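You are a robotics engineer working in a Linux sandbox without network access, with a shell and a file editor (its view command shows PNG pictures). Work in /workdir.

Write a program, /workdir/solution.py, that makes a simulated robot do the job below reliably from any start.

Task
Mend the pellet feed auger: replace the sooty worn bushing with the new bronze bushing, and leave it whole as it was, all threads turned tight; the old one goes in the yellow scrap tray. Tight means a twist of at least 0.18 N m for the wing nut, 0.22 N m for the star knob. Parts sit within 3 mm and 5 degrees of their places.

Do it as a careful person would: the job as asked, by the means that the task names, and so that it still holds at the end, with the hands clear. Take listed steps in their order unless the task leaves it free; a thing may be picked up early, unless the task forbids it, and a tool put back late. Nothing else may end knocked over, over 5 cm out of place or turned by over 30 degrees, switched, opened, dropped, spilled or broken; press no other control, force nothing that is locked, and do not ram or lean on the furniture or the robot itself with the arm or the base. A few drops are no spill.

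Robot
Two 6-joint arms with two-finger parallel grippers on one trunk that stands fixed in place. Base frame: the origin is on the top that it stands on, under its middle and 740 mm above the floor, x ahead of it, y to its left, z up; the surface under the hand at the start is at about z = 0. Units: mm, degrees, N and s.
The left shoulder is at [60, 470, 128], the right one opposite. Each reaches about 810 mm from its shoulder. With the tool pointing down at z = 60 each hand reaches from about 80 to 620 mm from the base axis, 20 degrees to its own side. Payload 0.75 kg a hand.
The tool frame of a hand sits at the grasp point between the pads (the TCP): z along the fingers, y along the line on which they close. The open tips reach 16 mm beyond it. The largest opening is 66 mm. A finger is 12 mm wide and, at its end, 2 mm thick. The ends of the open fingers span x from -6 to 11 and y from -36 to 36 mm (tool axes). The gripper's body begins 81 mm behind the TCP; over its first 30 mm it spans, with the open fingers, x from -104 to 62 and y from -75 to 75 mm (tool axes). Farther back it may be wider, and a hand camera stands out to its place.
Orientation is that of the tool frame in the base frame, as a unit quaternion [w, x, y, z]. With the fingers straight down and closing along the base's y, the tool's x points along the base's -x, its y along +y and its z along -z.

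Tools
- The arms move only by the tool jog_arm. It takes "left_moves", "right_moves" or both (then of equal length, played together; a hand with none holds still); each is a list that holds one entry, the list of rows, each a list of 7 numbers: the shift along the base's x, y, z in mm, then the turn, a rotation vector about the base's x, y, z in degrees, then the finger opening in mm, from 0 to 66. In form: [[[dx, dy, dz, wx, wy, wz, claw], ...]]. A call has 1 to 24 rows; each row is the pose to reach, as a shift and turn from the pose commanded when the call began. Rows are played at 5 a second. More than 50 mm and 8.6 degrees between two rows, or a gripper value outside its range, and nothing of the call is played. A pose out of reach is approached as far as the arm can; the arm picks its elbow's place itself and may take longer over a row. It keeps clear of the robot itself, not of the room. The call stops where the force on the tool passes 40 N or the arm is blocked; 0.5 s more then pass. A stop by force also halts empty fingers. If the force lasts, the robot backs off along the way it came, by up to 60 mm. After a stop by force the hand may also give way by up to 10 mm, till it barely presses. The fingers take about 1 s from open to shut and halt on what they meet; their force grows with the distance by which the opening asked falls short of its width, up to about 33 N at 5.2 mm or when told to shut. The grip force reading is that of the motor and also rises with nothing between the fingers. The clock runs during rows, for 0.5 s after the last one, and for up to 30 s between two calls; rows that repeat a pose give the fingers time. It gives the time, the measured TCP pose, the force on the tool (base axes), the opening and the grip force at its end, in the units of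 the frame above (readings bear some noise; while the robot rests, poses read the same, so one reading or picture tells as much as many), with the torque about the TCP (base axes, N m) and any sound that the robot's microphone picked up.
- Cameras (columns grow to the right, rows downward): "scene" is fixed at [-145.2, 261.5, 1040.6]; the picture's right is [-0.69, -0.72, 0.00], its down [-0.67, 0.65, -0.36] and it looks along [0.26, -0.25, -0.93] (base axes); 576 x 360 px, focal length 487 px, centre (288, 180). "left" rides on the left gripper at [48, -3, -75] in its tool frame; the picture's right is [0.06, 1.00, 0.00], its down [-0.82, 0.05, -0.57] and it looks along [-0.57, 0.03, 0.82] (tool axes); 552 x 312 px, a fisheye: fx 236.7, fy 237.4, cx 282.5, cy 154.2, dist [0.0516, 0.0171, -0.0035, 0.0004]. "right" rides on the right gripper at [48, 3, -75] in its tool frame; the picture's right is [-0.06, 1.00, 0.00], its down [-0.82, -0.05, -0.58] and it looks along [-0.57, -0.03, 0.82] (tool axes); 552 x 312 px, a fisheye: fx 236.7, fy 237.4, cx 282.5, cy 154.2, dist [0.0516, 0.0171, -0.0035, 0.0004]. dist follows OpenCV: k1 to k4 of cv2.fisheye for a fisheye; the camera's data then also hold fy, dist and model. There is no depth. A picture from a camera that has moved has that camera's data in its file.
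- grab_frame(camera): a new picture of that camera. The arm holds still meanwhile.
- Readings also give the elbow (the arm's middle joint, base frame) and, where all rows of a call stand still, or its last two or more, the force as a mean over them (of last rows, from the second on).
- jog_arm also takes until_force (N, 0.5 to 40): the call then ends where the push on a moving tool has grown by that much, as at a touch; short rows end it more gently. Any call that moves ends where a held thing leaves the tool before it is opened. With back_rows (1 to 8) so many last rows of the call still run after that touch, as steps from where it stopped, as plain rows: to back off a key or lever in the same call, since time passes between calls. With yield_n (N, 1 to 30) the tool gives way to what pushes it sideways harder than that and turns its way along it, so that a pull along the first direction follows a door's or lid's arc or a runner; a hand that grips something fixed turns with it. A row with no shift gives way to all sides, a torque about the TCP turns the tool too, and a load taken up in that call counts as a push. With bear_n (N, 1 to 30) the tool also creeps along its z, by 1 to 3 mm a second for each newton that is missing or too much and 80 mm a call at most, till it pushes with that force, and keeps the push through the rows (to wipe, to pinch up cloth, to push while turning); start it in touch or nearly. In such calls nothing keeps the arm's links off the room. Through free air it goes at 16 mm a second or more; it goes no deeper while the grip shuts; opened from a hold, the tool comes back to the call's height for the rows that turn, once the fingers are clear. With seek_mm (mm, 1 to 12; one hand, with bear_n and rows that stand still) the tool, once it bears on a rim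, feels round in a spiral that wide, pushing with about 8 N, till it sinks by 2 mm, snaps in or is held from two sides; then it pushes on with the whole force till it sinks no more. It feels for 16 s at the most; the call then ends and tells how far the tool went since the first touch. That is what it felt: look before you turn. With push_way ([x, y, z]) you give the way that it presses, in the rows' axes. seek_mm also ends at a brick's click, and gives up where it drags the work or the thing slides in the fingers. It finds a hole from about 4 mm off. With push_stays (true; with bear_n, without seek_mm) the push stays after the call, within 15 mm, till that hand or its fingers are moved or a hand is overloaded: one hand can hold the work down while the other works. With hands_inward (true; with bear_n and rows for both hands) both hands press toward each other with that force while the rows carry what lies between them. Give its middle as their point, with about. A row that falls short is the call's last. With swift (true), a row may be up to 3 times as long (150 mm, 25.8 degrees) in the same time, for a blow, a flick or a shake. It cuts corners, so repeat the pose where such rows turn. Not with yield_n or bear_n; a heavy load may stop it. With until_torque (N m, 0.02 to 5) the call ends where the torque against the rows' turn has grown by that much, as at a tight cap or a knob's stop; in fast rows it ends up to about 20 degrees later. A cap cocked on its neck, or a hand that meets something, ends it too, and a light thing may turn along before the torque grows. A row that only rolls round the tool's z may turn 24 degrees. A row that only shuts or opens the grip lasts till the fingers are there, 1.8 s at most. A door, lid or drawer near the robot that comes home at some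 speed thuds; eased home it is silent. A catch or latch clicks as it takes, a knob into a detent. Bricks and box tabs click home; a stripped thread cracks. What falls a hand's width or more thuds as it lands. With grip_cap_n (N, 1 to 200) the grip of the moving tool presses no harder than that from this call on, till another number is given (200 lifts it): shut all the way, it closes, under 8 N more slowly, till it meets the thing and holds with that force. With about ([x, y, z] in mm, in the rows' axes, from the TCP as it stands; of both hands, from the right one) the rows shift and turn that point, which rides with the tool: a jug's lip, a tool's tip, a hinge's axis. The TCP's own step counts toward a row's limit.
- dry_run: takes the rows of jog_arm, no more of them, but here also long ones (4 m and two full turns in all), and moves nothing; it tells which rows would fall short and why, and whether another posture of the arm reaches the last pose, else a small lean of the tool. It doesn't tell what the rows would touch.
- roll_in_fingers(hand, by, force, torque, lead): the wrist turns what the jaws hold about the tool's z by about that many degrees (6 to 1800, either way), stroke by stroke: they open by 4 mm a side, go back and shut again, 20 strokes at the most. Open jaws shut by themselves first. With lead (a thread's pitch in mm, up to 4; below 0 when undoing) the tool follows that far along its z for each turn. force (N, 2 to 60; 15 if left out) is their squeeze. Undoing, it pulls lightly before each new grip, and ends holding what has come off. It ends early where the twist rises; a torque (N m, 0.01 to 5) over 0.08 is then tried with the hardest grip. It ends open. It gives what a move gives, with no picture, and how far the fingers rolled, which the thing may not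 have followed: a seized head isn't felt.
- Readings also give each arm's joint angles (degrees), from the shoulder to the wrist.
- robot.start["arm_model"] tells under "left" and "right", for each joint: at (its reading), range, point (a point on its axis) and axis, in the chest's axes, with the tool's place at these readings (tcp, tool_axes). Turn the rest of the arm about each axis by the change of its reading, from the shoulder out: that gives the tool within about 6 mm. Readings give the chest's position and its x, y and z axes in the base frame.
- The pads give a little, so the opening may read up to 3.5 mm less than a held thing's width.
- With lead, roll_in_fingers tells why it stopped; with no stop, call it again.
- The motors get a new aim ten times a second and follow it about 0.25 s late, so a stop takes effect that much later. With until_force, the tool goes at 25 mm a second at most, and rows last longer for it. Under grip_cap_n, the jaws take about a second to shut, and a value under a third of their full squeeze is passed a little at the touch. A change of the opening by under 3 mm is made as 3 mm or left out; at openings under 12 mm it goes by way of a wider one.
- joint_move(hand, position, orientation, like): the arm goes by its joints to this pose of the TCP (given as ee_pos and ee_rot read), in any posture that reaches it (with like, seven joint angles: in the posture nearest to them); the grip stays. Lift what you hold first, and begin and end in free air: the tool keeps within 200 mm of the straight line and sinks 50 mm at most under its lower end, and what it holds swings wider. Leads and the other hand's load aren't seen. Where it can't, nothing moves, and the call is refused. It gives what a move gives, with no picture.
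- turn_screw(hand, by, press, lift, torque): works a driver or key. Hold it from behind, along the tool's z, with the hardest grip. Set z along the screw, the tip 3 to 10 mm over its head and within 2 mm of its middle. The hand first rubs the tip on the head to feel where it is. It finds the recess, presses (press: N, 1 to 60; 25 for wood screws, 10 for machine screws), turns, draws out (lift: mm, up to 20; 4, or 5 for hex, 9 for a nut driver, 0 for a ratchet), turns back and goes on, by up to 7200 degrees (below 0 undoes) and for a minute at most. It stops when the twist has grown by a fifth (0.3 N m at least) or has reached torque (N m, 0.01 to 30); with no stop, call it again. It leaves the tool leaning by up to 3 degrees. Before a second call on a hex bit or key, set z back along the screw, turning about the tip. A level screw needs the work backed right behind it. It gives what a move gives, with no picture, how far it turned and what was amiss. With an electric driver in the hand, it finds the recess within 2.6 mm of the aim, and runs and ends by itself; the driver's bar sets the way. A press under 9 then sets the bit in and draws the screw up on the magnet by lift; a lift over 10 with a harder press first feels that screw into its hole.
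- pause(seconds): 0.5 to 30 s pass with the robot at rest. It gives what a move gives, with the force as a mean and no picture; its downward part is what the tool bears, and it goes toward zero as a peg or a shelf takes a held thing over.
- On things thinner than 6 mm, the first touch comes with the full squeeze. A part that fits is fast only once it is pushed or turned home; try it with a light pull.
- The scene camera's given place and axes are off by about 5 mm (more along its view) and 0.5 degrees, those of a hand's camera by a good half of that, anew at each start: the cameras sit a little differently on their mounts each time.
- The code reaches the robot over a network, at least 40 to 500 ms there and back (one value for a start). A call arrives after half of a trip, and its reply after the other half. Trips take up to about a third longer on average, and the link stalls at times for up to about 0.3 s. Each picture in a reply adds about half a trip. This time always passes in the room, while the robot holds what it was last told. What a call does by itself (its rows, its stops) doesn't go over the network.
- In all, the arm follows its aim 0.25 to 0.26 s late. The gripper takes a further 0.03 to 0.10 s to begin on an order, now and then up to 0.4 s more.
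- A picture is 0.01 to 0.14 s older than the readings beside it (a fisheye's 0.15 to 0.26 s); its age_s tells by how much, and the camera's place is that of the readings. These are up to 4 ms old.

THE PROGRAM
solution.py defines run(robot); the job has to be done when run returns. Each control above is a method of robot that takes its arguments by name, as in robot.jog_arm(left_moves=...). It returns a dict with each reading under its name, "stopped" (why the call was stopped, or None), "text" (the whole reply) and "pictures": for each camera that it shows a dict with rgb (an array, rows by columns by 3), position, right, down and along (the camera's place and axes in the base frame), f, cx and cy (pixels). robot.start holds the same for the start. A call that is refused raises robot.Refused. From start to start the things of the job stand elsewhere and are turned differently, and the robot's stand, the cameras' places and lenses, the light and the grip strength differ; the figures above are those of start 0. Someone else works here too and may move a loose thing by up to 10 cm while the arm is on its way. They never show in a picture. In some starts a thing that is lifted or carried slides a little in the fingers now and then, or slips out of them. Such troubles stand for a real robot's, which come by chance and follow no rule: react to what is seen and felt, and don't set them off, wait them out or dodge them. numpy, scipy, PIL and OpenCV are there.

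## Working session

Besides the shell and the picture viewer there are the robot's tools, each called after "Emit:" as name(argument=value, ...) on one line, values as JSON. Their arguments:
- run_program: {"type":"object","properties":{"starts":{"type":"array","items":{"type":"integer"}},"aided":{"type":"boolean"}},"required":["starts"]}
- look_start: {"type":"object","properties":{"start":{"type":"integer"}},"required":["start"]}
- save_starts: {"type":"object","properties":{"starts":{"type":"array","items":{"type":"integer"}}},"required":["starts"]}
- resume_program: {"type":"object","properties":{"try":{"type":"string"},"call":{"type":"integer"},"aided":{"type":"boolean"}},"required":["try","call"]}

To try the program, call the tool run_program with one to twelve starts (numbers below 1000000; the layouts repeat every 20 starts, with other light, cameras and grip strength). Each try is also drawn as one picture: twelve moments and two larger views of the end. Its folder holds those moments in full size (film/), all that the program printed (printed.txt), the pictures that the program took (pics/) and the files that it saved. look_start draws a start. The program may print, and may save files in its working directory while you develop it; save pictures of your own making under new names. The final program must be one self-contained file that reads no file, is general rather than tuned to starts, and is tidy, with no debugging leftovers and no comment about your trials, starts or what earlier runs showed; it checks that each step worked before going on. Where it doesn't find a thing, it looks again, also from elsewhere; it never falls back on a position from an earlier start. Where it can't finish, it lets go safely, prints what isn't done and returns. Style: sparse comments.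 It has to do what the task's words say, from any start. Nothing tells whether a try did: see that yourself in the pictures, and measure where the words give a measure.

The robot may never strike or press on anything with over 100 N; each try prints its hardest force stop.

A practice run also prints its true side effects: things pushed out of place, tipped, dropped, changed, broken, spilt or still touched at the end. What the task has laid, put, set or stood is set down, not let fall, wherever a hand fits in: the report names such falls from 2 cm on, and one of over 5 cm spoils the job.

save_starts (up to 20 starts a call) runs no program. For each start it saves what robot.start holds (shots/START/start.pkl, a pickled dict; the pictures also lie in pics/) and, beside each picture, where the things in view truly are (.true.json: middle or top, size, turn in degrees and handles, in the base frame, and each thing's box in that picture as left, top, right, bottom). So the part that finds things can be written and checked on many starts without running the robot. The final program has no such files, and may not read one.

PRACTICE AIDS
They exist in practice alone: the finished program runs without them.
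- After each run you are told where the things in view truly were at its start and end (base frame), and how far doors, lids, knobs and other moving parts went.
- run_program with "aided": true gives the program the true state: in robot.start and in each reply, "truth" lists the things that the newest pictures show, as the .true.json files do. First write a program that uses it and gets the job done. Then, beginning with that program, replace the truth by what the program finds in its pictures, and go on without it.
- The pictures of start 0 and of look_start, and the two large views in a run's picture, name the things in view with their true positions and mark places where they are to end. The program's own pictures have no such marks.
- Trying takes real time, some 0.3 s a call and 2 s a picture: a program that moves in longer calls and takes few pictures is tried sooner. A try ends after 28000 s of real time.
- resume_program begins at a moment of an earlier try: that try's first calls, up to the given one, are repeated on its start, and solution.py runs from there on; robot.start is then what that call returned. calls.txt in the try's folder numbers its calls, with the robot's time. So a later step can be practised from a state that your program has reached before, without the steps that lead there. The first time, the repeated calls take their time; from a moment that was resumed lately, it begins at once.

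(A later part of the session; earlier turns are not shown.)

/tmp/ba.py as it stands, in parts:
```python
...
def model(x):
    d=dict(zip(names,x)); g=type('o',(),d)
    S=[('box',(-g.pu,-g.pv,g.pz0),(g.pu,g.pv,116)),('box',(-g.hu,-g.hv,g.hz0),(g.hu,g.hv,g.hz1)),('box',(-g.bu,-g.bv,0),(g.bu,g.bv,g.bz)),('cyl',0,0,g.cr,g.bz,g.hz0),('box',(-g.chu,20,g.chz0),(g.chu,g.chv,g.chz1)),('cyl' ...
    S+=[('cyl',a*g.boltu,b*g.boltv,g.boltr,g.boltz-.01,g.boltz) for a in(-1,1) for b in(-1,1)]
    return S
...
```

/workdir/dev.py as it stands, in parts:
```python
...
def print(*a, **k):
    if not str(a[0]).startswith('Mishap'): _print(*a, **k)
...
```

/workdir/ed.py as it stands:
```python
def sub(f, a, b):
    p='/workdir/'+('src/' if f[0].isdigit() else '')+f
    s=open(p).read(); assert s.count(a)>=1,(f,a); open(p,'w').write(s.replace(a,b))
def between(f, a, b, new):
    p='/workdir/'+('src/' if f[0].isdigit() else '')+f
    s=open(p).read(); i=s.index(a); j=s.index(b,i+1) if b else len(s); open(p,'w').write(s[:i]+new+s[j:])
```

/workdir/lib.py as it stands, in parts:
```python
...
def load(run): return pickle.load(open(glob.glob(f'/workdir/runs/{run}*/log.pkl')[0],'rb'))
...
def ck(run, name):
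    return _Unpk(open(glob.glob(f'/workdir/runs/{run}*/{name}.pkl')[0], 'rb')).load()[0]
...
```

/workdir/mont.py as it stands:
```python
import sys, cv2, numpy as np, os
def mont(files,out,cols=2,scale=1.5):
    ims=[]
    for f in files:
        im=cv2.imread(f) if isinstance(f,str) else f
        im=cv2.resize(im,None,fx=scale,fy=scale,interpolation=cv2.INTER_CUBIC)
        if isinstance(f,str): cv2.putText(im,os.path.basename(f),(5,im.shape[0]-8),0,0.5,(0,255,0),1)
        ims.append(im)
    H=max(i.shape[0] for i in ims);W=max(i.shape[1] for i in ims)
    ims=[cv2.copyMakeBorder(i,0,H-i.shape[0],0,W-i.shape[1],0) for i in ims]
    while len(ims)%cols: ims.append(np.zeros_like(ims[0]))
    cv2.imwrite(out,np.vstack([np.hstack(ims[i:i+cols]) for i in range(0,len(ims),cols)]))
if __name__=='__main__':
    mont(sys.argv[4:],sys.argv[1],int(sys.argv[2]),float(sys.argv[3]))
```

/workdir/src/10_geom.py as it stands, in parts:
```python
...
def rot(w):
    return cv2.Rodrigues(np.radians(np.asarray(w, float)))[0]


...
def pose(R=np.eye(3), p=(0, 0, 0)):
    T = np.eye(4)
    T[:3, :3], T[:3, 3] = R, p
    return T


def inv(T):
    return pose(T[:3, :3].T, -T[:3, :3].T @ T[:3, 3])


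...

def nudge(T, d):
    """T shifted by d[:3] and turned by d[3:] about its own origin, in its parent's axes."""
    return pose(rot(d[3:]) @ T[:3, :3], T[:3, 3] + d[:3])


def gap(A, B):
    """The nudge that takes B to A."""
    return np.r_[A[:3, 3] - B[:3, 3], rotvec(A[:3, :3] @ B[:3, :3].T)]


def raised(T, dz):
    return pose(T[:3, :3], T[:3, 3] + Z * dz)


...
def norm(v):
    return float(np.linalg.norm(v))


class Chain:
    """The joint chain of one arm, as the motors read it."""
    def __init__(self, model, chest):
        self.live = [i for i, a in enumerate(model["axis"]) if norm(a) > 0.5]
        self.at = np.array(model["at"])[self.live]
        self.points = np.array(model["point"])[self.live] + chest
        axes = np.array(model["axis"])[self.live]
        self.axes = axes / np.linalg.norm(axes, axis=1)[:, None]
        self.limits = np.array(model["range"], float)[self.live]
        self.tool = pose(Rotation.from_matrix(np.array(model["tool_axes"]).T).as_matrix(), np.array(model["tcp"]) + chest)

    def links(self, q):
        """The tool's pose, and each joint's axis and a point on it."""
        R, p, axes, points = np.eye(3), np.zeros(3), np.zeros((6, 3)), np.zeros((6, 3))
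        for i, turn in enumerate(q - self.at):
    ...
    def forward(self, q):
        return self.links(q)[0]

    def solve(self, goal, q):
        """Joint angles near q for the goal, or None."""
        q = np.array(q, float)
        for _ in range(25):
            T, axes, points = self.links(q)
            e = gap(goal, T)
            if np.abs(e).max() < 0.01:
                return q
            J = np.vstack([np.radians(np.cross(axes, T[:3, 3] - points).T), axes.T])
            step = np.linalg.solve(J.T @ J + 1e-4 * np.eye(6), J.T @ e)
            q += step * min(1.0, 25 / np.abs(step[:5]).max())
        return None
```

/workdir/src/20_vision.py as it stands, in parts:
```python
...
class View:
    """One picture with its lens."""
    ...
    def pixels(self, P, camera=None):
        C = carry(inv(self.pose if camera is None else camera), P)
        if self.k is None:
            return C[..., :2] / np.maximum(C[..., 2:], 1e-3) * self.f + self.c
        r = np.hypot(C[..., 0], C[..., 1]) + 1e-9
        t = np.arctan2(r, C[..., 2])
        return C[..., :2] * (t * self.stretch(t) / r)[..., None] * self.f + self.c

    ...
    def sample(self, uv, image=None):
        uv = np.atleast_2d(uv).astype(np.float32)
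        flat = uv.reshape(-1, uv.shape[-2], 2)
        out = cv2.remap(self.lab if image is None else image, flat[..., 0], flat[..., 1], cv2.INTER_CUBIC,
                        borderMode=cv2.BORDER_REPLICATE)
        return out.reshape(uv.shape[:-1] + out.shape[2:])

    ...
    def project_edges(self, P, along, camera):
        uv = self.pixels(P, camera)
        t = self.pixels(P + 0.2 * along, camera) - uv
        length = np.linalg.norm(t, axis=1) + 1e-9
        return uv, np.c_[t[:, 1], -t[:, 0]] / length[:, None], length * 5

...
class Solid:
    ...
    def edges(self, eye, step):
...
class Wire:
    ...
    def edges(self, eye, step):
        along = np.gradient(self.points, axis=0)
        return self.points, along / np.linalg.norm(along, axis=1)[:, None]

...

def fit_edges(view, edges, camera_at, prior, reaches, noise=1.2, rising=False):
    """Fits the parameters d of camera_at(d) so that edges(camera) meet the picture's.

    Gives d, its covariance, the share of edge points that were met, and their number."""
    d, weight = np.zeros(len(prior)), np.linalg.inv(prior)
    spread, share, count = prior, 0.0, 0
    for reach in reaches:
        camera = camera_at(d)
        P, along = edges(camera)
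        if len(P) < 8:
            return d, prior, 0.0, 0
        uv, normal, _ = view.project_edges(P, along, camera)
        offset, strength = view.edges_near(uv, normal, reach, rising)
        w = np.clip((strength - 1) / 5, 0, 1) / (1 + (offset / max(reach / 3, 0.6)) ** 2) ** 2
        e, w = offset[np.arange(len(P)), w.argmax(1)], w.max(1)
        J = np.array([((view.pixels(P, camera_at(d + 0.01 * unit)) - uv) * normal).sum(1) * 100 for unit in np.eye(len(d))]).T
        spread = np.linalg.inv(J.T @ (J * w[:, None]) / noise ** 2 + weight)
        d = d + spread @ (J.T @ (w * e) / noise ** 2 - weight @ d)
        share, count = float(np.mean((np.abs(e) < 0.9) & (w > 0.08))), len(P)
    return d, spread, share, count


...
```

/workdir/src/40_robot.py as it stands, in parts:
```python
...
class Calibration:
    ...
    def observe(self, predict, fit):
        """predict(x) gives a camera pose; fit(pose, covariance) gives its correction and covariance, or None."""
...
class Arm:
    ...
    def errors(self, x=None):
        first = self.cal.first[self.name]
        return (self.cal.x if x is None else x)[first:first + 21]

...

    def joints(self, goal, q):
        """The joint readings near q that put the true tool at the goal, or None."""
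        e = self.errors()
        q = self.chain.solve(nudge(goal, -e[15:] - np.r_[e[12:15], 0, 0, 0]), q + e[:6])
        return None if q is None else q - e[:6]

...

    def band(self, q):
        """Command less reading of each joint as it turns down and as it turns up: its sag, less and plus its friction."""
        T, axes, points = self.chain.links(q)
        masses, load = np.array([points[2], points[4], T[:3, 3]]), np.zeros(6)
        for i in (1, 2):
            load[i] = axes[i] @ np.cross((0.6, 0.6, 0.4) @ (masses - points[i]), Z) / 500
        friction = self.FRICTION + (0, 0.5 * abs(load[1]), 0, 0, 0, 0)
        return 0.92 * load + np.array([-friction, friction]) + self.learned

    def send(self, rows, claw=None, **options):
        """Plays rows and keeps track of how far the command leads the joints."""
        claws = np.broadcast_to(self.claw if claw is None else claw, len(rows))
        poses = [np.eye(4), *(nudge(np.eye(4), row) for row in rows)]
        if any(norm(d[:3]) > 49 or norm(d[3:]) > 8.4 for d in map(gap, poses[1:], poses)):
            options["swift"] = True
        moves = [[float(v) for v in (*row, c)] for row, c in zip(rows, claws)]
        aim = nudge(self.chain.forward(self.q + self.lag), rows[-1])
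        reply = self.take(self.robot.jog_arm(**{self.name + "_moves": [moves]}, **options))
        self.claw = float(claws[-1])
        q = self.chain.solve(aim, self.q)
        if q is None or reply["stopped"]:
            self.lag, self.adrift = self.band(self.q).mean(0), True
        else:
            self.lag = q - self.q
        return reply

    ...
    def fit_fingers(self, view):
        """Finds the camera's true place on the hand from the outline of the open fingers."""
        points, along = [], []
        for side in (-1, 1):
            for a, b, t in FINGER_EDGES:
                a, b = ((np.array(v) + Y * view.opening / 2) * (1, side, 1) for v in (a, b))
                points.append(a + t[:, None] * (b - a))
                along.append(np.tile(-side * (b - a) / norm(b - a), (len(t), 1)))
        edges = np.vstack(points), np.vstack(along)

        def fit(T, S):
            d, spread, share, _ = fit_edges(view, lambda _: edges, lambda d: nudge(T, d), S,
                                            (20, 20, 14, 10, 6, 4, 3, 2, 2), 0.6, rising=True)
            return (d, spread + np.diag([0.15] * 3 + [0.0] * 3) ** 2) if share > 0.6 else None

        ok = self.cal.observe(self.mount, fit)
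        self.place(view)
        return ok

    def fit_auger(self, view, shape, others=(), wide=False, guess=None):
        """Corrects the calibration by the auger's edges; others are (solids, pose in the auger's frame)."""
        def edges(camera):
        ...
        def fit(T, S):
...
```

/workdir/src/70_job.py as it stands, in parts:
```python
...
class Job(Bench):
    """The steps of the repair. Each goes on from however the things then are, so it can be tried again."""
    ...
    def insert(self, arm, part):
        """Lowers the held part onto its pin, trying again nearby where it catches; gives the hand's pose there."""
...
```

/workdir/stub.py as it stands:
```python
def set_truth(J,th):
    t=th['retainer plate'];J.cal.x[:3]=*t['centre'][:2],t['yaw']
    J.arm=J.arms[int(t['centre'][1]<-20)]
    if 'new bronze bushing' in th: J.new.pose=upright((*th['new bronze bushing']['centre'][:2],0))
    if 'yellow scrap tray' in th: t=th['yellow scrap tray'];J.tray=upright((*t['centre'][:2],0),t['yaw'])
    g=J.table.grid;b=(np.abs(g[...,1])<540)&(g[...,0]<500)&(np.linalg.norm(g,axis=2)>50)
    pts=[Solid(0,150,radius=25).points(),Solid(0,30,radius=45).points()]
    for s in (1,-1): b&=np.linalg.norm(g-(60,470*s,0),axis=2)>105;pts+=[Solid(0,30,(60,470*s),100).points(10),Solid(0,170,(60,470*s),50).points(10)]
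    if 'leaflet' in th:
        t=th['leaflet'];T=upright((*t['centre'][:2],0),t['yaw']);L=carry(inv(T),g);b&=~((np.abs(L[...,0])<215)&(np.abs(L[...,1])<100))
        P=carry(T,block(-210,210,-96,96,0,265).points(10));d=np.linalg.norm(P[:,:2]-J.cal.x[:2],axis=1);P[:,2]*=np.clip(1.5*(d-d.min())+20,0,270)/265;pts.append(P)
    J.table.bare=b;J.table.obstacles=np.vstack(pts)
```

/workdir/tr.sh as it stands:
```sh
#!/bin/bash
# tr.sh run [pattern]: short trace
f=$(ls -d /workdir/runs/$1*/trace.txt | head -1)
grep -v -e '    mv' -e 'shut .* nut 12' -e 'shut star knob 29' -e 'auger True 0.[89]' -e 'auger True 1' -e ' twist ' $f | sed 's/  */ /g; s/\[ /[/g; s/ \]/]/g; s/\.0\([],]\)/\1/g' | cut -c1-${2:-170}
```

View /tmp/m.png

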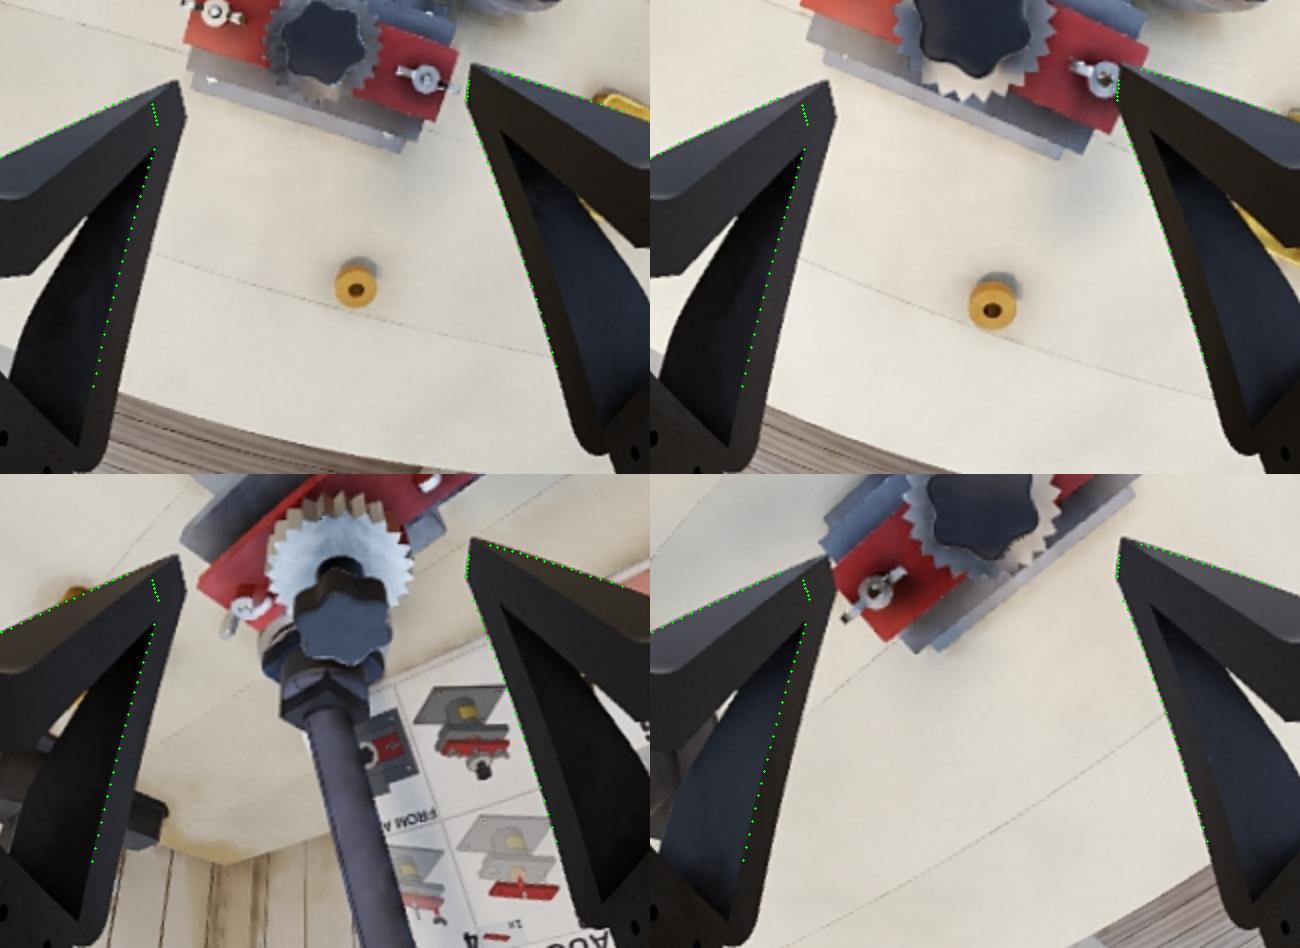

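```bash
cd /workdir && cat > /tmp/a.py <<'E'
exec(open('/workdir/lib.py').read())
for n in (0,1):
  st=pickle.load(open(f'/workdir/shots/{n}/start.pkl','rb'))
  for h in ('left','right'):
    c=Chain(st['arm_model'][h],np.array(st['chest position']))
    T,ax,pt=c.links(np.zeros(6))
    np.set_printoptions(precision=3)
    print(h,c.live,c.at);print(np.c_[ax,pt]);print(T)
E
python3 /tmp/a.py; cat plansim.py | head -60
```

```text
left [0, 1, 3, 4, 5, 6] [ 49.65   8.62  54.53  -0.02 117.7   49.46]
[[  0.      0.     -1.     60.1   470.3    79.9  ]
 [ -0.      1.      0.     60.1   470.3   127.9  ]
 [ -0.      1.      0.    119.662 470.374 427.916]
 [ -0.     -0.     -1.    119.685 470.337 627.892]
 [ -0.      1.     -0.    119.667 470.356 727.931]
 [ -0.     -0.     -1.    119.675 470.345 832.643]]
[[  1.      0.001  -0.001 119.591]
 [ -0.001   1.      0.    470.353]
 [  0.001  -0.      1.    927.653]
 [  0.      0.      0.      1.   ]]
right [0, 1, 3, 4, 5, 6] [ 60.73  28.16  28.91   0.06 123.88  60.5 ]
[[   0.       0.       1.      60.1   -469.7     79.9  ]
 [  -0.       1.       0.      60.1   -469.7    127.9  ]
 [  -0.       1.       0.     119.645 -469.71   427.913]
 [   0.      -0.       1.     119.655 -469.751  627.886]
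 [   0.       1.       0.     119.652 -469.679  727.952]
 [   0.      -0.       1.     119.664 -469.712  832.667]]
[[   1.      -0.001   -0.001  119.63 ]
 [   0.001    1.      -0.    -469.775]
 [   0.001    0.       1.     927.68 ]
 [   0.       0.       0.       1.   ]]
left [0, 1, 3, 4, 5, 6] [  0.14 -19.1   90.85  -0.12 108.94   0.02]
[[  0.      0.     -1.     60.    470.1    79.9  ]
 [ -0.      1.      0.     60.    470.1   127.9  ]
 [ -0.      1.      0.    119.554 470.102 427.93 ]
 [  0.      0.     -1.    119.572 470.058 627.883]
 [ -0.      1.     -0.    119.503 470.086 727.937]
 [ -0.      0.     -1.    119.541 470.064 832.746]]
[[  1.      0.001  -0.001 119.397]
 [ -0.001   1.     -0.    470.064]
 [  0.001   0.      1.    927.751]
 [  0.      0.      0.      1.   ]]
right [0, 1, 3, 4, 5, 6] [ 37.34  -4.08  75.15  -0.06 109.77  37.12]
[[   0.       0.       1.      60.    -469.9     79.9  ]
 [   0.       1.       0.      60.    -469.9    127.9  ]
 [   0.       1.      -0.     119.598 -469.914  427.92 ]
 [   0.       0.       1.     119.57  -469.934  627.891]
 [   0.       1.      -0.     119.613 -469.904  727.888]
 [   0.       0.       1.     119.638 -469.86   832.6  ]]
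[[   1.      -0.001   -0.001  119.588]
 [   0.001    1.       0.    -469.832]
 [   0.001   -0.       1.     927.61 ]
 [   0.       0.       0.       1.   ]]
# offline check of the planner on all layouts, using the true places
from lib import *
import time
def things(n):
    th=json.load(open(f'/workdir/shots/{n}/pics/000_scene.true.json'))['things']
    for c in ('left','right'):
        for t in json.load(open(f'/workdir/shots/{n}/pics/000_{c}.true.json'))['things']:
            if t['name'] not in [u['name'] for u in th]: th.append(t)
    return {t['name']:t for t in th}
exec(open('/workdir/stub.py').read())
class R:
    Refused=Exception
def desc(h,T):
    W=T@h; return 'yaw %4.0f lean %3.0f al %3.0f'%(yaw_of(W),np.degrees(np.arcsin(-h[:3,0][2]))*-1,(h@pose(p=(0,0,12)))[0,3])
if __name__=='__main__':
  for n in map(int,sys.argv[1:]):
    r=R();r.start=pickle.load(open(f'shots/{n}/start.pkl','rb'));J=Job(r);th=things(n)
    if n==1: th['yellow scrap tray']=dict(centre=[120,180,0],yaw=90)
    if n==14: th['yellow scrap tray']=dict(centre=[166,-105,0],yaw=0)
    set_truth(J,th);A=J.arm;t0=time.time();print('== layout',n,A.name)
    for part in [J.knob,J.gear,*J.nuts[::-1],J.plate,J.old]:
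        places=J.in_tray() if part is J.old else J.spots(part);P=J.planner(A,part);src=J.where(part)
        h=P.hold(part.kind,src,J.rise(part),places,part.kind.pitch>0)
        if h is None: print('  off',part.name,'NONE');part.pose=None;part.pinned=False;continue
        h0=h
        if part.kind.pitch: h=upright((0,0,0),-yaw_of(h))@h
        c,pl=P.placing(part.kind,inv(h),places);print('  off',part.name.ljust(16),desc(h0,src),'->',pl[:2,3],round(yaw_of(pl@h)),round(c,1),'%.1fs'%(time.time()-t0))
        part.pose=pl;part.pinned=False
    for part in [J.new,J.plate,*J.nuts,J.gear,J.knob]:
        if part.pose is None: continue
        places=J.seats(part);P=J.planner(A,part);src=J.where(part);h=P.hold(part.kind,src,35,places)
        if h is None:
            print('  on ',part.name,'NONE')
            for lean in (24,30,36,42,-24,-30,-36):
                print(lean,[t for t in range(0,360,15) if P.cost(src@hold_on(part.kind,t,lean),part.kind.open,35)<99],[t for t in range(0,360,15) if A.reach(src@hold_on(part.kind,t,lean)) is not None],P.placing(part.kind,inv(hold_on(part.kind,0,lean)),places)[0])
            continue
        c,pl=P.placing(part.kind,inv(h),places);print('  on ',part.name.ljust(16),desc(h,src),'->',round(yaw_of(pl@h)),round(c,1),'%.1fs'%(time.time()-t0))
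        part.pose=inv(J.cal.auger())@pl;part.pinned=True
```

```bash
cd /workdir && grep -n "body" runs/02[3-6]*/trace.txt | cut -c1-260 | head -20; grep -B3 -A1 "^318 " runs/026_start56/trace.txt | cut -c1-220
```

```text
runs/026_start54/trace.txt:493:527 838s ! jog_arm ["right hand out of reach, approached as far as the arm can: row 1 (row 1: the arm would meet the robot's body; short by 18.0 mm and 1.0 degrees)"]
runs/026_start56/trace.txt:297:318 647s ! jog_arm ["left hand out of reach, approached as far as the arm can: row 3 (row 3: the arm would meet the robot's body; short by 8.0 mm and 10.0 degrees)"]
315 614s     mv [157.  332.2  80.6] y-56 t35 err [ 0.4 -0.3  0.6  0.1 -0.4  0.2] op 65.90 F [ 0.3 -0.1  3.1] tw -0.01
317 615s   blobs worn bushing [35] [132. 368.] [152. 436.] [388. 508.] [152. 476.]
317 615s   pic 35 part worn bushing [134.4 364.5  22.6] y0 t0 moved [ -1.2   1.3  22.6  -0.  180.   -0. ] n 52 share 0.93 [([127.0, 362.0, 12.0], 97.0, 180)]
318 647s ! jog_arm ["left hand out of reach, approached as far as the arm can: row 3 (row 3: the arm would meet the robot's body; short by 8.0 mm and 10.0 degrees)"]
318 647s     mv [149.4 351.4  65.6] y-31 t32 err [  9.  -13.2  14.1   0.9   1.7 -30.8] op 51.80 F [ 6.  -5.1 -0.8] tw -0.07
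319 649s     mv [148.8 351.2  65.9] y-31 t32 err [  8.4 -13.3  14.4   0.9   1.5 -30.7] op 51.80 F [ 6.2 -5.  -0.4] tw -0.04
```

```bash
cd /workdir && ./tr.sh 026_start56 200 | sed -n '/STEP 6/,$p' | head -60
```

```text
290 554s STEP 6 put the worn bushing in the tray
296 576s pic 31 part worn bushing [295.1 114.4 82.4] y91 t0 moved [-0.1 0. 0.4 -0. -0. -0.] n 1 share 0.89 [([285, 110, 94], -90, 0)]
298 580s shut worn bushing 30.60
301 584s pic 32 held worn bushing [-8.3 0. 29.4] y153 t24 moved [0.2 0. -0. 0.1 0.4 0.4] n 1 share 0.95 [([285, 110, 184], -97, 0)]
306 594s pic 33 held worn bushing [-9. 0.1 31.] y152 t23 moved [-0.7 0. 1.6 -0. 0.7 -0.] n 1 share 0.99 [([282, -153, 59], 113, 2)]
306 594s MISHAP 6 the tray is not where it was
309 605s ! jog_arm ['stopped in row 6 (left hand): the held thing left the tool; ']
309 605s MISHAP 6 the worn bushing slipped out of the fingers
314 611s blobs worn bushing [34] [132. 364.] [256. 400.] [432. 444.] [152. 444.]
317 615s blobs worn bushing [35] [132. 368.] [152. 436.] [388. 508.] [152. 476.]
317 615s pic 35 part worn bushing [134.4 364.5 22.6] y0 t0 moved [-1.2 1.3 22.6 -0. 180. -0.] n 52 share 0.93 [([127, 362, 12], 97, 180)]
318 647s ! jog_arm ["left hand out of reach, approached as far as the arm can: row 3 (row 3: the arm would meet the robot's body; short by 8.0 mm and 10.0 degrees)"]
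319 649s MISHAP 6 the arm finds no way to a pose
319 649s MISHAP 6 no hand can bring the worn bushing to its place
319 649s MISHAP 6 no hand can bring the worn bushing to its place
319 649s MISHAP 6 no hand can bring the worn bushing to its place
319 649s MISHAP 6 no hand can bring the worn bushing to its place
319 649s MISHAP 6 no hand can bring the worn bushing to its place
319 649s FAILED 6 put the worn bushing in the tray Trouble('gave up')
Traceback (most recent call last):
 File "solution.py", line 1795, in run
 if job.attempt(traced, arguments, CFG.get('tries', 8)): raise Trouble('gave up')
 ^^^^^^^^^^^^^^^^^^^^^^^^
<run_path>.Trouble: gave up
```

```bash
cd /workdir && cat > /tmp/a.py <<'E'
exec(open('/workdir/lib.py').read())
np.set_printoptions(precision=1)
for run in ('026_start56','026_start54'):
    M=pickle.load(open(f'runs/{run}/moves.pkl','rb'));job=ck(run,'ck_1')
    for m in M:
        if np.abs(m[2]-m[3]).max()>3:
            a=[a for a in job.arms if a.name==m[0]][0];T,ax,pt=a.chain.links(m[3])
            print(run[-2:],m[0],'from',m[1],'to',m[2],'got',m[3],'wrist',pt[4],'tcp',T[:3,3])
E
python3 /tmp/a.py | cut -c1-250 | tail -22; grep -A6 "^52[0-9] " runs/026_start54/trace.txt | cut -c1-200 | head -24
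```

```text
56 left from [ 55.5  -2.2 130.7   1.1  88.6  -1. ] to [ 30.4 -12.2 146.6  16.9  75.   21.2] got [ 44.1  -6.6 137.9   8.3  82.2   9.2] wrist [239.5 296.1 235.1] tcp [141.5 351.2  69.9]
56 left from [ 44.1  -6.6 137.9   8.3  82.2   9.2] to [ 30.4 -12.2 146.6  16.9  75.   21.2] got [ 44.3  -6.9 138.    8.3  82.1   9.5] wrist [238.4 296.2 235.8] tcp [140.9 351.1  70.2]
54 left from [65.7  9.4 95.9 -5.2 74.  22.9] to [  65.8    9.4   96.    -5.2   73.7 -157.1] got [ 65.8   9.4  96.   -5.1  73.9 -26.3] wrist [222.8 108.  335.1] tcp [239.6 112.5 136. ]
54 right from [  60.9  -18.8  142.6   18.8   93.7 -158.3] to [  60.8  -16.1  149.7   19.    84.8 -161.8] got [  61.   -19.1  143.1   18.7   92.8 -158.4] wrist [ 160.4 -289.   263.4] tcp [  49.1 -357.6  112.3]
54 right from [  61.   -19.1  143.1   18.7   92.8 -158.4] to [  60.8  -16.1  149.7   19.    84.8 -161.8] got [  60.9  -19.1  143.    18.8   93.  -158.5] wrist [ 160.6 -289.   263.6] tcp [  49.  -357.6  112.7]
54 right from [  60.9  -19.1  143.    18.8   93.  -158.5] to [  0. -12.  80.   0. 112.   0.] got [  3.3  -6.   66.3  -0.  121.    2.8] wrist [ 348.  -453.7  581.4] tcp [ 343.5 -454.   381.6]
54 right from [  3.3  -6.   66.3  -0.  121.    2.8] to [  0. -12.  80.   0. 112.   0.] got [  4.5  -3.1  58.7  -0.  125.4   4.1] wrist [ 349.6 -447.2  600.6] tcp [ 346.3 -447.5  400.8]
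54 right from [  4.5  -3.1  58.7  -0.  125.4   4.1] to [  0. -12.  80.   0. 112.   0.] got [  4.6  -3.   58.5  -0.  125.5   4.2] wrist [ 349.8 -446.8  600.8] tcp [ 346.5 -447.1  401. ]
54 right from [  4.6  -3.   58.5  -0.  125.5   4.2] to [  0. -12.  80.   0. 112.   0.] got [  4.8  -2.7  57.9  -0.  125.8   4.4] wrist [ 350.3 -445.5  602.1] tcp [ 347.  -445.8  402.3]
54 right from [  4.8  -2.7  57.9  -0.  125.8   4.4] to [  0. -12.  80.   0. 112.   0.] got [  4.9  -2.7  57.7  -0.  125.9   4.5] wrist [ 350.4 -445.2  602.3] tcp [ 347.1 -445.5  402.5]
54 right from [  4.9  -2.7  57.7  -0.  125.9   4.5] to [  0. -12.  80.   0. 112.   0.] got [  5.   -2.7  57.9  -0.1 125.7   4.5] wrist [ 350.1 -444.9  602.1] tcp [ 347.2 -445.2  402.3]
54 right from [  5.   -2.7  57.9  -0.1 125.7   4.5] to [  0. -12.  80.   0. 112.   0.] got [  5.1  -2.8  57.7  -0.1 125.7   4.7] wrist [ 349.4 -444.5  602.9] tcp [ 347.3 -444.8  403.1]
54 right from [  5.1  -2.8  57.7  -0.1 125.7   4.7] to [  0. -12.  80.   0. 112.   0.] got [  5.2  -2.7  57.4  -0.1 125.8   4.8] wrist [ 349.  -444.   603.9] tcp [ 347.3 -444.3  404.1]
54 right from [  5.2  -2.7  57.4  -0.1 125.8   4.8] to [  0. -12.  80.   0. 112.   0.] got [  5.3  -2.6  57.3  -0.1 125.8   4.7] wrist [ 349.2 -443.5  603.9] tcp [ 347.5 -443.8  404.1]
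54 right from [  5.3  -2.6  57.3  -0.1 125.8   4.7] to [  0. -12.  80.   0. 112.   0.] got [  5.4  -2.6  57.3  -0.1 125.8   4.7] wrist [ 349.3 -442.8  603.9] tcp [ 347.6 -443.1  404.1]
54 right from [  5.4  -2.6  57.3  -0.1 125.8   4.7] to [  0. -12.  80.   0. 112.   0.] got [  5.7  -2.5  56.8  -0.1 125.9   5.2] wrist [ 348.6 -441.1  605.4] tcp [ 348.1 -441.4  405.6]
54 right from [  5.7  -2.5  56.8  -0.1 125.9   5.2] to [  0. -12.  80.   0. 112.   0.] got [  5.9  -2.5  56.7  -0.1 125.8   5.3] wrist [ 348.3 -440.3  605.7] tcp [ 348.2 -440.6  405.9]
520 826s     mv [251.3  11.9 226.1] y106 t10 err [ 1.1 -0.4  1.1 -0.1 -0.3 -0.2] op 66.00 F [ -6.4 -11.9  -5.8] tw -0.00
522 827s   pic 66 auger True 0.68 402 corr [ 2.8  0.5 -0.   0.6 -0.2  0.3] at [254.2  11.6 226.1] y107 t10
523 830s     mv [252.1  30.9 228.5] y-49 t20 err [-0.9  0.1  0.3  0.2 -0.1  0. ] op 66.00 F [ -8.4 -14.7  -7.5] tw 0.02
525 831s   pic 67 auger True 0.86 385 corr [ 3.6 -0.3 -0.6 -0.2 -0.5  0.2] at [255.9  30.9 228.1] y-49 t20
526 837s     mv [  52.1 -343.9  118.1] y-149 t40 err [ 0.5 -0.2 -1.9  0.1 -0.4 -0.2] op 66.00 F [4.  4.3 0.7] tw -0.04
527 838s ! jog_arm ["right hand out of reach, approached as far as the arm can: row 1 (row 1: the arm would meet the robot's body; short by 18.0 mm and 1.0 degrees)"]
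527 838s     mv [  51.8 -344.1  115.6] y-149 t39 err [ 8.6 15.6 35.6  0.6 -0.8 -0.2] op 65.80 F [ 6.3  7.8 14.9] tw -0.14
528 839s     mv [  51.7 -344.1  116. ] y-149 t39 err [ 8.5 15.5 36.   0.5 -0.7 -0.2] op 66.00 F [ 5.1  5.2 12.4] tw -0.10
528 839s MISHAP 10 the arm finds no way to a pose
529 843s     mv [ 352.1 -445.9  388. ] y-2 t1 err [ 8.9 16.6 34.3 -0.   1.3  0.4] op 66.00 F [-7.   0.5 -9.1] tw 0.05
530 843s ! jog_arm ['right hand out of reach, approached as far as the arm can: row 1 (row 1: joint 5 at its end (1 is at the shoulder); short by 7.0 mm and 0.0 degrees)']
530 843s     mv [ 354.6 -439.2  406.9] y-2 t1 err [11.4 23.2 53.2 -0.   1.   0.4] op 66.00 F [-6.9 -1.5 -9.9] tw 0.00
530 843s MISHAP 10 the arm finds no way to a pose
531 844s ! jog_arm ['right hand out of reach, approached as far as the arm can: row 1 (row 1: joint 5 at its end (1 is at the shoulder); short by 50.0 mm and 1.0 degrees)']
531 844s     mv [ 354.8 -438.8  407.1] y-2 t1 err [11.6 23.6 53.4 -0.   1.   0.4] op 66.00 F [ -8.1  -1.2 -10.5] tw 0.03
532 845s ! jog_arm ['right hand out of reach, approached as far as the arm can: row 1 (row 1: joint 5 at its end (1 is at the shoulder); short by 49.0 mm and 1.0 degrees)']
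```

```bash
cd /workdir && grep -l "left the tool" runs/*/trace.txt runs/*/printed.txt runs/*/calls.txt 2>/dev/null; for f in $(grep -l "left the tool" runs/*/trace.txt); do echo $f; grep -B7 -A3 "left the tool" $f | cut -c1-190; done; ls runs | wc -l; cat slides.py
```

```text
runs/020_start0/trace.txt
runs/025_start50/trace.txt
runs/026_start56/trace.txt
runs/020_start0/trace.txt
69 140s     mv [143.2  60.9 194.4] y-179 t12 err [ 0.5  0.1  3.4 -0.2 -0.1  0.5] op 29.20 F [ 1.8 -3.6  5.9] tw 0.04
70 143s     mv [151.3  61.8 195.6] y1 t11 err [ 8.6  1.   4.5 -0.8 -0.8  0.8] op 29.20 F [2.2 3.  0. ] tw -0.03
71 144s     mv [151.3  61.9 195.1] y2 t12 err [ 8.6  1.  -2.9  0.2 -0.5  1.5] op 29.20 F [ 0.9  9.5 -5.3] tw 0.02
72 145s     mv [151.2  61.6 193.2] y1 t12 err [ 8.5  0.8  2.2 -0.2 -0.4  0.9] op 29.20 F [ 6.4 -8.2  8.2] tw 0.00
73 149s     mv [141.8  61.4 191.9] y-179 t12 err [-0.8  0.6  0.8  0.2  0.1  0.4] op 32.40 F [ 2.6 -5.9  8. ] tw 0.06
74 150s ! jog_arm ['stopped in row 7 (left hand): the force on the tool passed its limit at 40 N (the readings are from after the stop); ']
74 150s     mv [141.8  45.6 194.2] y-97 t12 err [ -0.9 -15.2   3.2 -22.2  -3.9 -94.6] op 24.80 F [ 1.3 -4.9  2.8] tw -0.09
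75 152s ! jog_arm ['stopped in row 6 (left hand): the held thing left the tool; ']
75 152s     mv [143.8  54.1 198.2] y-57 t11 err [  1.1  -6.7   0.2 -13.2  -2.2 -56.1] op 0.00 F [ 1.2 -1.3 -1.4] tw 0.01
76 153s     mv [144.   54.9 216.8] y-56 t11 err [ 0.3  0.8 -1.4  0.3  0.1  0.3] op 0.00 F [-2.2  3.8 -5.8] tw 0.02
76 153s FAILED 1 take off the star knob Lost('the star knob slipped out of the fingers')
runs/025_start50/trace.txt
150 235s     mv [291.9 -41.7 134.4] y-90 t6 err [-1.   0.2 -2.4  0.3  0.2 -0. ] op 44.80 F [ 2.8 -7.2 -4.6] tw -0.01
151 236s   shut second wing nut 12.90
152 239s     mv [293.5 -41.6 136.8] y90 t6 err [ 0.6  0.3 -0.6  0.1  0.  -0.6] op 12.90 F [  8.  -17.    5.7] tw -0.05
153 241s     mv [294.5 -42.3 137. ] y-89 t6 err [ 1.6 -0.4 -0.3 -0.2 -0.2  0.3] op 44.80 F [ 5.1 -8.8  3.2] tw 0.03
154 242s     mv [293.8 -40.8 135.5] y-90 t6 err [ 0.9  1.1 -1.9  0.4 -0.1 -0. ] op 44.80 F [-0.7  3.9 -5.9] tw 0.00
155 243s     mv [293.1 -42.5 139.9] y-90 t6 err [ 0.2 -0.6  2.6 -0.4 -0.1 -0. ] op 44.80 F [  7.9 -14.4   0.7] tw -0.03
156 244s   shut second wing nut 11.80
157 246s ! jog_arm ['stopped in row 4 (left hand): the held thing left the tool; ']
157 246s     mv [297.8 -42.7 145. ] y-51 t7 err [   4.9   -0.8    7.2    0.5  -16.7 -140.6] op 0.00 F [  5.  -11.    3.6] tw -0.03
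157 246s MISHAP 3 the second wing nut does not turn
159 248s     mv [302.2 -38.9 159.2] y-51 t7 err [-0.9  0.5 -5.5  0.2  0.  -0.3] op 14.10 F [-7.9 17.3 -5.7] tw -0.02
runs/026_start56/trace.txt
302 587s     mv [292.6 108.8 241.1] y-119 t24 err [-0.9 -1.2 -1.5  0.   0.2 -0.1] op 30.60 F [-5.4 12.5 -6.1] tw -0.03
303 591s     mv [268.9 -77.7 238.9] y91 t23 err [ 2.1  1.  -0.4  0.   0.1  0.1] op 30.60 F [-3.7  6.8 -2.5] tw 0.02
304 593s     mv [ 295.8 -143.9   78.9] y91 t23 err [ 0.1  0.8 -0.4  0.4  0.1 -0.2] op 30.60 F [-8.  16.5 -2. ] tw 0.03
306 594s   pic 33 held worn bushing [-9.   0.1 31. ] y152 t23 moved [-0.7  0.   1.6 -0.   0.7 -0. ] n 1 share 0.99 [([282.0, -153.0, 59.0], 113.0, 2)]
306 594s MISHAP 6 the tray is not where it was
307 599s     mv [274.8 -95.3 197.7] y91 t23 err [ 0.7 -0.3 -1.3  0.1  0.   0.1] op 30.60 F [  9.2 -20.3   3.1] tw -0.05
308 603s     mv [163.3 316.4 227.4] y-60 t23 err [ 1.6 -0.2  0.3  0.1 -0.1  0.1] op 30.60 F [ 3.8 -6.2  0.7] tw -0.03
309 605s ! jog_arm ['stopped in row 6 (left hand): the held thing left the tool; ']
309 605s     mv [162.  318.2  68.2] y-59 t23 err [ 0.3  1.5  1.1 -0.1 -0.2  0.2] op 0.00 F [-0.3  1.2 -0.9] tw 0.01
309 605s MISHAP 6 the worn bushing slipped out of the fingers
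312 610s     mv [180.3 296.5 242. ] y-56 t20 err [ 0.7 -0.9 -0.6  0.1 -0.1 -0. ] op 65.90 F [ 0.  -2.3 -3.8] tw 0.02
49
import re,sys,glob
import numpy as np
for f in sorted(sum((glob.glob(f'/workdir/runs/{a}*/trace.txt') for a in sys.argv[1:]),[])):
    out=[];last=None
    for l in open(f):
        if ' shut ' in l: last=None
        m=re.match(r'(\d+) (\d+)s +pic (\d+) held (.*?) \[(.*?)\] y(\S+) t(\S+).*share (\S+)',l)
        if 'slipped' in l and 'MISHAP' in l: out.append('SLIP(%s s)'%(int(l.split()[1][:-1])-(last[0] if last else 0)))
        if m and float(m[8])>.6:
            p=np.array(m[5].split(),float);cur=(int(m[2]),m[3],p,float(m[7]))
            if last and last[1]!=cur[1]:
                d=p-last[2];out.append('%s %.1f,%.1f%s'%(m[4].split()[-1][:2],d[0],d[2],'*' if np.linalg.norm(d)>1 else ''))
            last=cur
    print(f.split('/')[-2],' | '.join(out))
```

```bash
cd /workdir && cat > /tmp/a.py <<'E'
exec(open('/workdir/lib.py').read())
L=load('026_start56')
cv2.imwrite('/tmp/m.png',np.vstack([np.hstack([L[i]['rgb'][:,:,::-1] for i in r]) for r in ((32,33),(34,35))]))
print(L[34]['truth'])
E
python3 /tmp/a.py | cut -c1-1500; ls runs/026_start56 | head -30; grep -n "^30[6-9]" runs/026_start56/calls.txt | cut -c1-400
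```

```text
[{'name': 'new bronze bushing', 'centre': [108.0, -15.0, 12.0], 'size': [34.0, 34.0, 24.0], 'yaw': 96.0, 'tilt': 0, 'foot_top_z': [0.0, 24.0]}, {'name': 'retainer plate', 'centre': [433.0, 474.0, 5.0], 'size': [140.0, 40.0, 10.0], 'yaw': -61.0, 'tilt': 0, 'foot_top_z': [0.0, 10.0]}, {'name': 'drive gear', 'centre': [269.0, 397.0, 7.0], 'size': [54.0, 54.0, 14.0], 'yaw': -31.0, 'tilt': 0, 'foot_top_z': [0.0, 14.0]}, {'name': 'wing nut', 'centre': [171.0, 237.0, 10.0], 'size': [34.0, 14.0, 19.0], 'yaw': -151.0, 'tilt': 0, 'foot_top_z': [0.0, 19.0]}, {'name': 'wing nut', 'centre': [354.0, 456.0, 10.0], 'size': [34.0, 14.0, 19.0], 'yaw': -30.0, 'tilt': 0, 'foot_top_z': [0.0, 19.0]}, {'name': 'star knob', 'centre': [230.0, 298.0, 15.0], 'size': [34.0, 31.0, 29.0], 'yaw': 120.0, 'tilt': 0, 'foot_top_z': [0.0, 29.0]}, {'name': 'sooty worn bushing', 'centre': [127.0, 362.0, 12.0], 'size': [34.0, 34.0, 24.0], 'yaw': 97.0, 'tilt': 180, 'foot_top_z': [0.0, 24.0]}, {'name': 'yellow scrap tray inside', 'top': [280.0, -180.0, 4.0], 'size': [120.0, 90.0], 'yaw': -90.0}, {'name': 'leaflet', 'centre': [474.0, 128.0, 133.0], 'size': [420.0, 193.0, 265.0], 'yaw': -82.0, 'tilt': 0, 'foot_top_z': [0.0, 265.0]}, {'name': 'yellow scrap tray', 'centre': [280.0, -180.0, 13.0], 'size': [130.0, 100.0, 25.0], 'yaw': -90.0, 'tilt': 0, 'foot_top_z': [0.0, 25.0]}]
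calls.txt
ck_0.pkl
ck_1.pkl
ck_2.pkl
ck_3.pkl
ck_4.pkl
ck_5.pkl
ck_6.pkl
film
film.png
log.pkl
mis_113.pkl
mis_306.pkl
mis_309.pkl
mis_319.pkl
moves.pkl
pics
printed.txt
solution.py
trace.txt
306:306 594.9 s grab_frame
307:307 598.8 s jog_arm
308:308 602.6 s jog_arm
309:309 605.4 s jog_arm
```

View /tmp/m.png

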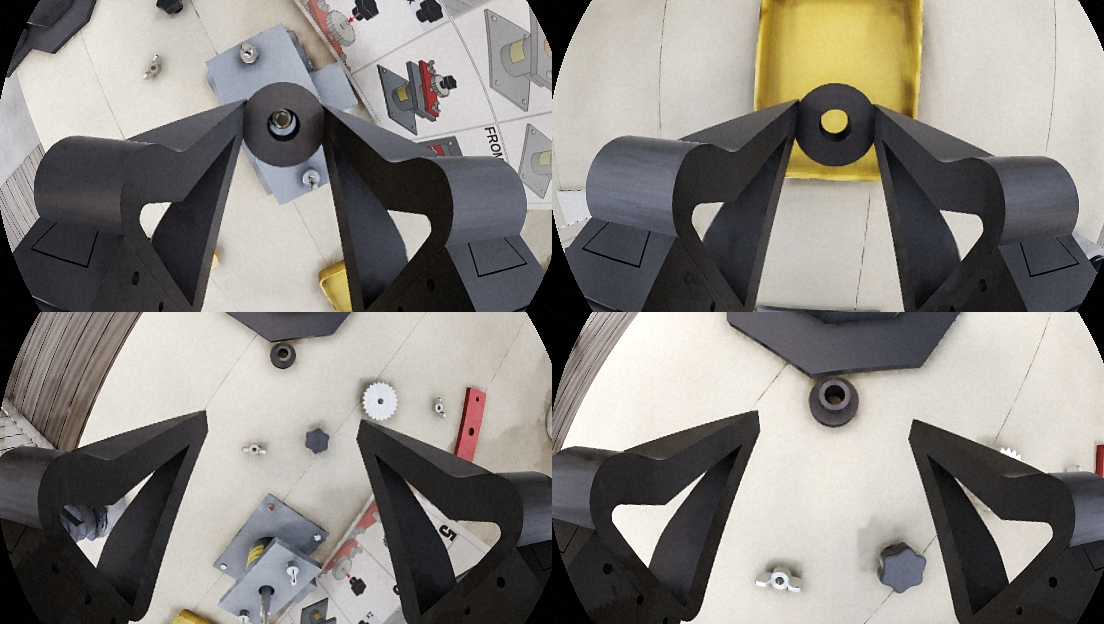

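```bash
cd /workdir && mkdir -p old/v3 && cp src/* old/v3/ && cat > /tmp/e.py <<'E'
from ed import *
between('10_geom.py','def nudge(T, d):','def gap(','''def nudge(T, d):
    """T, or a stack of poses, shifted by d[:3] and turned by d[3:] about its own origin, in its parent's axes."""
    T = np.array(T)
    T[..., :3, :3] = rot(d[3:]) @ T[..., :3, :3]
    T[..., :3, 3] += d[:3]
    return T


''')
sub('10_geom.py','    return pose(T[:3, :3], T[:3, 3] + Z * dz)','    return pose(p=Z * dz) @ T')
sub('10_geom.py','''np.array(model["tcp"]) + chest)
''','''np.array(model["tcp"]) + chest)
        tool, axes, points = self.links(np.zeros(6))
        self.sense = np.sign(axes[0, 2])
        self.bones = points[2] - points[1], norm(points[4] - points[2]), norm(tool[:3, 3] - points[4])
''')
sub('10_geom.py','''    def solve(self, goal, q):''','''    def inverse(self, goals):
        """Joint angles for a stack of poses, with the elbow up; one that is too far gets a stretched elbow."""
        upper, fore, hand = self.bones
        x, y, z = (goals[:, :3, 3] - hand * goals[:, :3, 2] - self.points[1]).T
        crook, upper = np.arctan2(upper[0], upper[2]), norm(upper)
        bend = np.arccos(np.clip((x * x + y * y + z * z - upper ** 2 - fore ** 2) / (2 * upper * fore), -1, 1))
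        swing = np.arctan2(y, x)
        stoop = np.arctan2(np.hypot(x, y), z) - np.arctan2(fore * np.sin(bend), upper + fore * np.cos(bend))
        M = Rotation.from_euler("ZY", np.c_[swing, stoop + bend]).inv().as_matrix() @ goals[:, :3, :3]
        return np.degrees(np.c_[self.sense * swing, stoop - crook, bend + crook, self.sense * np.arctan2(M[:, 1, 2], M[:, 0, 2]),
                                np.arccos(np.clip(M[:, 2, 2], -1, 1)), self.sense * np.arctan2(M[:, 2, 1], -M[:, 2, 0])])

    def solve(self, goal, q):''')
between('40_robot.py','    def joints(self, goal, q):','    def band(','''    def as_read(self, goal):
        e = self.errors()
        return nudge(goal, -e[15:] - np.r_[e[12:15], 0, 0, 0])

    def joints(self, goal, q):
        """The joint readings near q that put the true tool at the goal, or None."""
        q = self.chain.solve(self.as_read(goal), q + self.errors()[:6])
        return None if q is None else q - self.errors()[:6]

    def postures(self, goals):
        return self.chain.inverse(self.as_read(goals)) - self.errors()[:6]

    def reach(self, goal, spare=0.0):
        """The joint readings for the goal, or None if they are beyond the limits."""
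        q = self.postures(goal[None])[0]
        return q if self.strain(q) <= 1 + spare else None

    def strain(self, q):
        """0 well within the joints' limits, 1 at the nearest one."""
        return np.maximum(0, (1 - np.minimum(q - self.LIMITS[:, 0], self.LIMITS[:, 1] - q) / self.EASE).max(-1))

''')
sub('40_robot.py','''if q is None or reply["stopped"]:''','''if q is None or reply["stopped"] or "out of reach" in reply["text"]:''')
sub('20_vision.py','def fit_edges(view, edges, camera_at, prior, reaches, noise=1.2, rising=False):','def fit_edges(view, edges, camera_at, prior, reaches, noise=1.2, rising=False, start=0.0):')
sub('20_vision.py','d, weight = np.zeros(len(prior)), np.linalg.inv(prior)','d, weight = np.zeros(len(prior)) + start, np.linalg.inv(prior)')
between('40_robot.py','''        def fit(T, S):
            d, spread, share, _ = fit_edges(view, lambda _''','        ok = self.cal.observe(self.mount','''        def fit(T, S):
            normal = view.project_edges(*edges, T)[1]
            shifts = np.mgrid[-9:10, -9:10, -9:10].reshape(3, -1).T * np.sqrt(np.diag(S)[:3]) / 3
            uv = view.pixels(edges[0] - shifts[:, None], T)
            finger, beside = (view.sample(uv + k * normal)[..., 0] for k in (-2, 2))
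            shift = shifts[np.clip(beside - finger, 0, 35).sum(1).argmax()]
            d, spread, share, _ = fit_edges(view, lambda _: edges, lambda d: nudge(T, d), S, (5, 5, 4, 3, 2, 2), 0.6,
                                            rising=True, start=np.r_[shift, 0, 0, 0])
            return (d, spread + np.diag([0.15] * 3 + [0.0] * 3) ** 2) if share > 0.7 else None

''')
E
python3 - <<'E'
import sys;sys.path.insert(0,'/workdir');exec(open('/tmp/e.py').read())
E
cat > /tmp/a.py <<'E'
exec(open('/workdir/lib.py').read())
import time
class R: Refused=Exception
rng=np.random.default_rng(0)
for n in range(20):
    r=R();r.start=pickle.load(open(f'/workdir/shots/{n}/start.pkl','rb'));J=Job(r);out=[]
    for a in J.arms:
        Q=rng.uniform(a.LIMITS[:,0],a.LIMITS[:,1],(50,6));T=np.array([a.chain.forward(q) for q in Q])
        e=max(np.abs(gap(a.chain.forward(q),t)).max() for q,t in zip(a.chain.inverse(T),T))
        v=View(r.start['pictures'][a.name]);v.q=a.q;v.opening=66.;t0=time.time()
        old=fit_edges
        def fit_edges(*x,**k):
            global sh
            o=old(*x,**k);sh=o[2];return o
        ok=a.fit_fingers(v);fit_edges=old
        out.append('%.2f %s %.2f %s %.1fs'%(e,ok,sh,a.errors()[6:12].round(1),time.time()-t0))
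    print(n,*out)
E
python3 /tmp/a.py; python3 /tmp/b.py 026_start61 4 2>&1 | tail -3
```

```text
0 0.16 True 0.99 [-1.9 -0.5  0.1 -0.3  0.  -0.2] 0.2s 0.11 True 1.00 [-4.4  1.4  4.8 -0.1  0.2  0.2] 0.1s
1 0.19 True 1.00 [-1.1  1.   4.7  0.1 -0.1  0.1] 0.1s 0.16 True 1.00 [1.2 0.5 1.2 0.1 0.  0.3] 0.1s
2 0.19 True 1.00 [ 6.1  0.2 -2.5 -0.3  0.3 -0.2] 0.1s 0.16 True 0.98 [ 4.6  1.3 -1.9  0.2 -0.1 -0.1] 0.1s
3 0.24 True 1.00 [ 1.7 -2.3 -1.3 -0.2  0.1  0.2] 0.1s 0.23 True 1.00 [-3.4  1.3 -0.7  0.2 -0.1  0.1] 0.1s
4 0.18 True 0.98 [-1.5  1.2  3.5 -0.1 -0.1  0.1] 0.1s 0.20 True 0.99 [-1.  -0.7  1.2  0.4  0.   0.2] 0.1s
5 0.17 True 1.00 [ 1.3  4.5 -4.1 -0.4  0.2 -0.1] 0.1s 0.20 True 0.99 [ 0.4 -1.3  1.4  0.   0.   0.1] 0.1s
6 0.13 True 1.00 [-2.8  3.3  1.7 -0.1 -0.2 -0.2] 0.1s 0.25 True 0.99 [ 0.2 -3.4  0.3  0.5 -0.   0. ] 0.1s
7 0.19 True 0.97 [-2.2 -0.9  2.3 -0.2 -0.1 -0.1] 0.1s 0.13 True 0.99 [-7.7 -1.6  4.8  0.3  0.  -0.2] 0.1s
8 0.20 True 0.98 [ 1.9  0.  -2.2  0.2  0.  -0.1] 0.1s 0.18 True 0.97 [-2.3 -1.1  1.7  0.3  0.   0.1] 0.1s
9 0.13 True 0.97 [ 3.  -2.  -5.2  0.  -0.3 -0.3] 0.1s 0.18 True 1.00 [ 2.1 -0.2 -3.2  0.2  0.  -0.1] 0.1s
10 0.20 True 1.00 [-6.6 -0.1  3.1 -0.   0.2 -0.3] 0.1s 0.18 True 1.00 [-1.8 -2.7 -0.7  0.1  0.1  0. ] 0.1s
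11 0.21 True 0.98 [-1.6  1.5 -2.6 -0.2 -0.1 -0. ] 0.1s 0.24 True 0.98 [-3.1  0.2  1.2 -0.   0.  -0. ] 0.1s
12 0.28 True 0.98 [ 1.6 -2.4  1.5 -0.2 -0.1 -0. ] 0.1s 0.12 True 0.93 [-4.1 -0.8 -0.1 -0.  -0.4 -0.2] 0.1s
13 0.16 True 0.99 [-3.3 -4.2 -0.6 -0.1 -0.   0. ] 0.1s 0.21 True 0.99 [ 1.7 -0.1 -1.1  0.4  0.  -0.2] 0.1s
14 0.13 True 0.92 [ 1.5  3.2 -0.1  0.1 -0.1 -0.3] 0.1s 0.20 True 0.92 [ 0.6 -0.4 -5.1  0.2  0.2 -0. ] 0.1s
15 0.15 True 0.98 [ 2.2 -0.7 -0.1 -0.3  0.2 -0.1] 0.1s 0.17 True 0.98 [-1.8  0.6  1.2  0.4 -0.1  0. ] 0.1s
16 0.19 True 0.98 [ 3.   2.   0.  -0.3  0.1  0. ] 0.1s 0.07 True 1.00 [ 0.7  2.9 -4.1  0.3 -0.3  0.2] 0.1s
17 0.26 True 0.99 [-3.2  3.2 -1.7 -0.2 -0.1 -0.2] 0.1s 0.11 True 0.91 [ 0.  -4.  -0.7  0.3  0.1 -0.1] 0.1s
18 0.08 True 0.98 [ 2.4  0.9 -0.8 -0.  -0.1 -0.4] 0.1s 0.12 True 0.95 [ 0.8 -2.2  0.8  0.1  0.2  0.8] 0.1s
19 0.12 True 0.95 [-2.1  1.3  1.5 -0.2 -0.1  0.1] 0.1s 0.13 True 0.97 [-0.9  3.1 -0.   0.3 -0.  -0.1] 0.1s
  File "<string>", line 584, in postures
  File "<string>", line 109, in inverse
AttributeError: 'Chain' object has no attribute 'bones'
```

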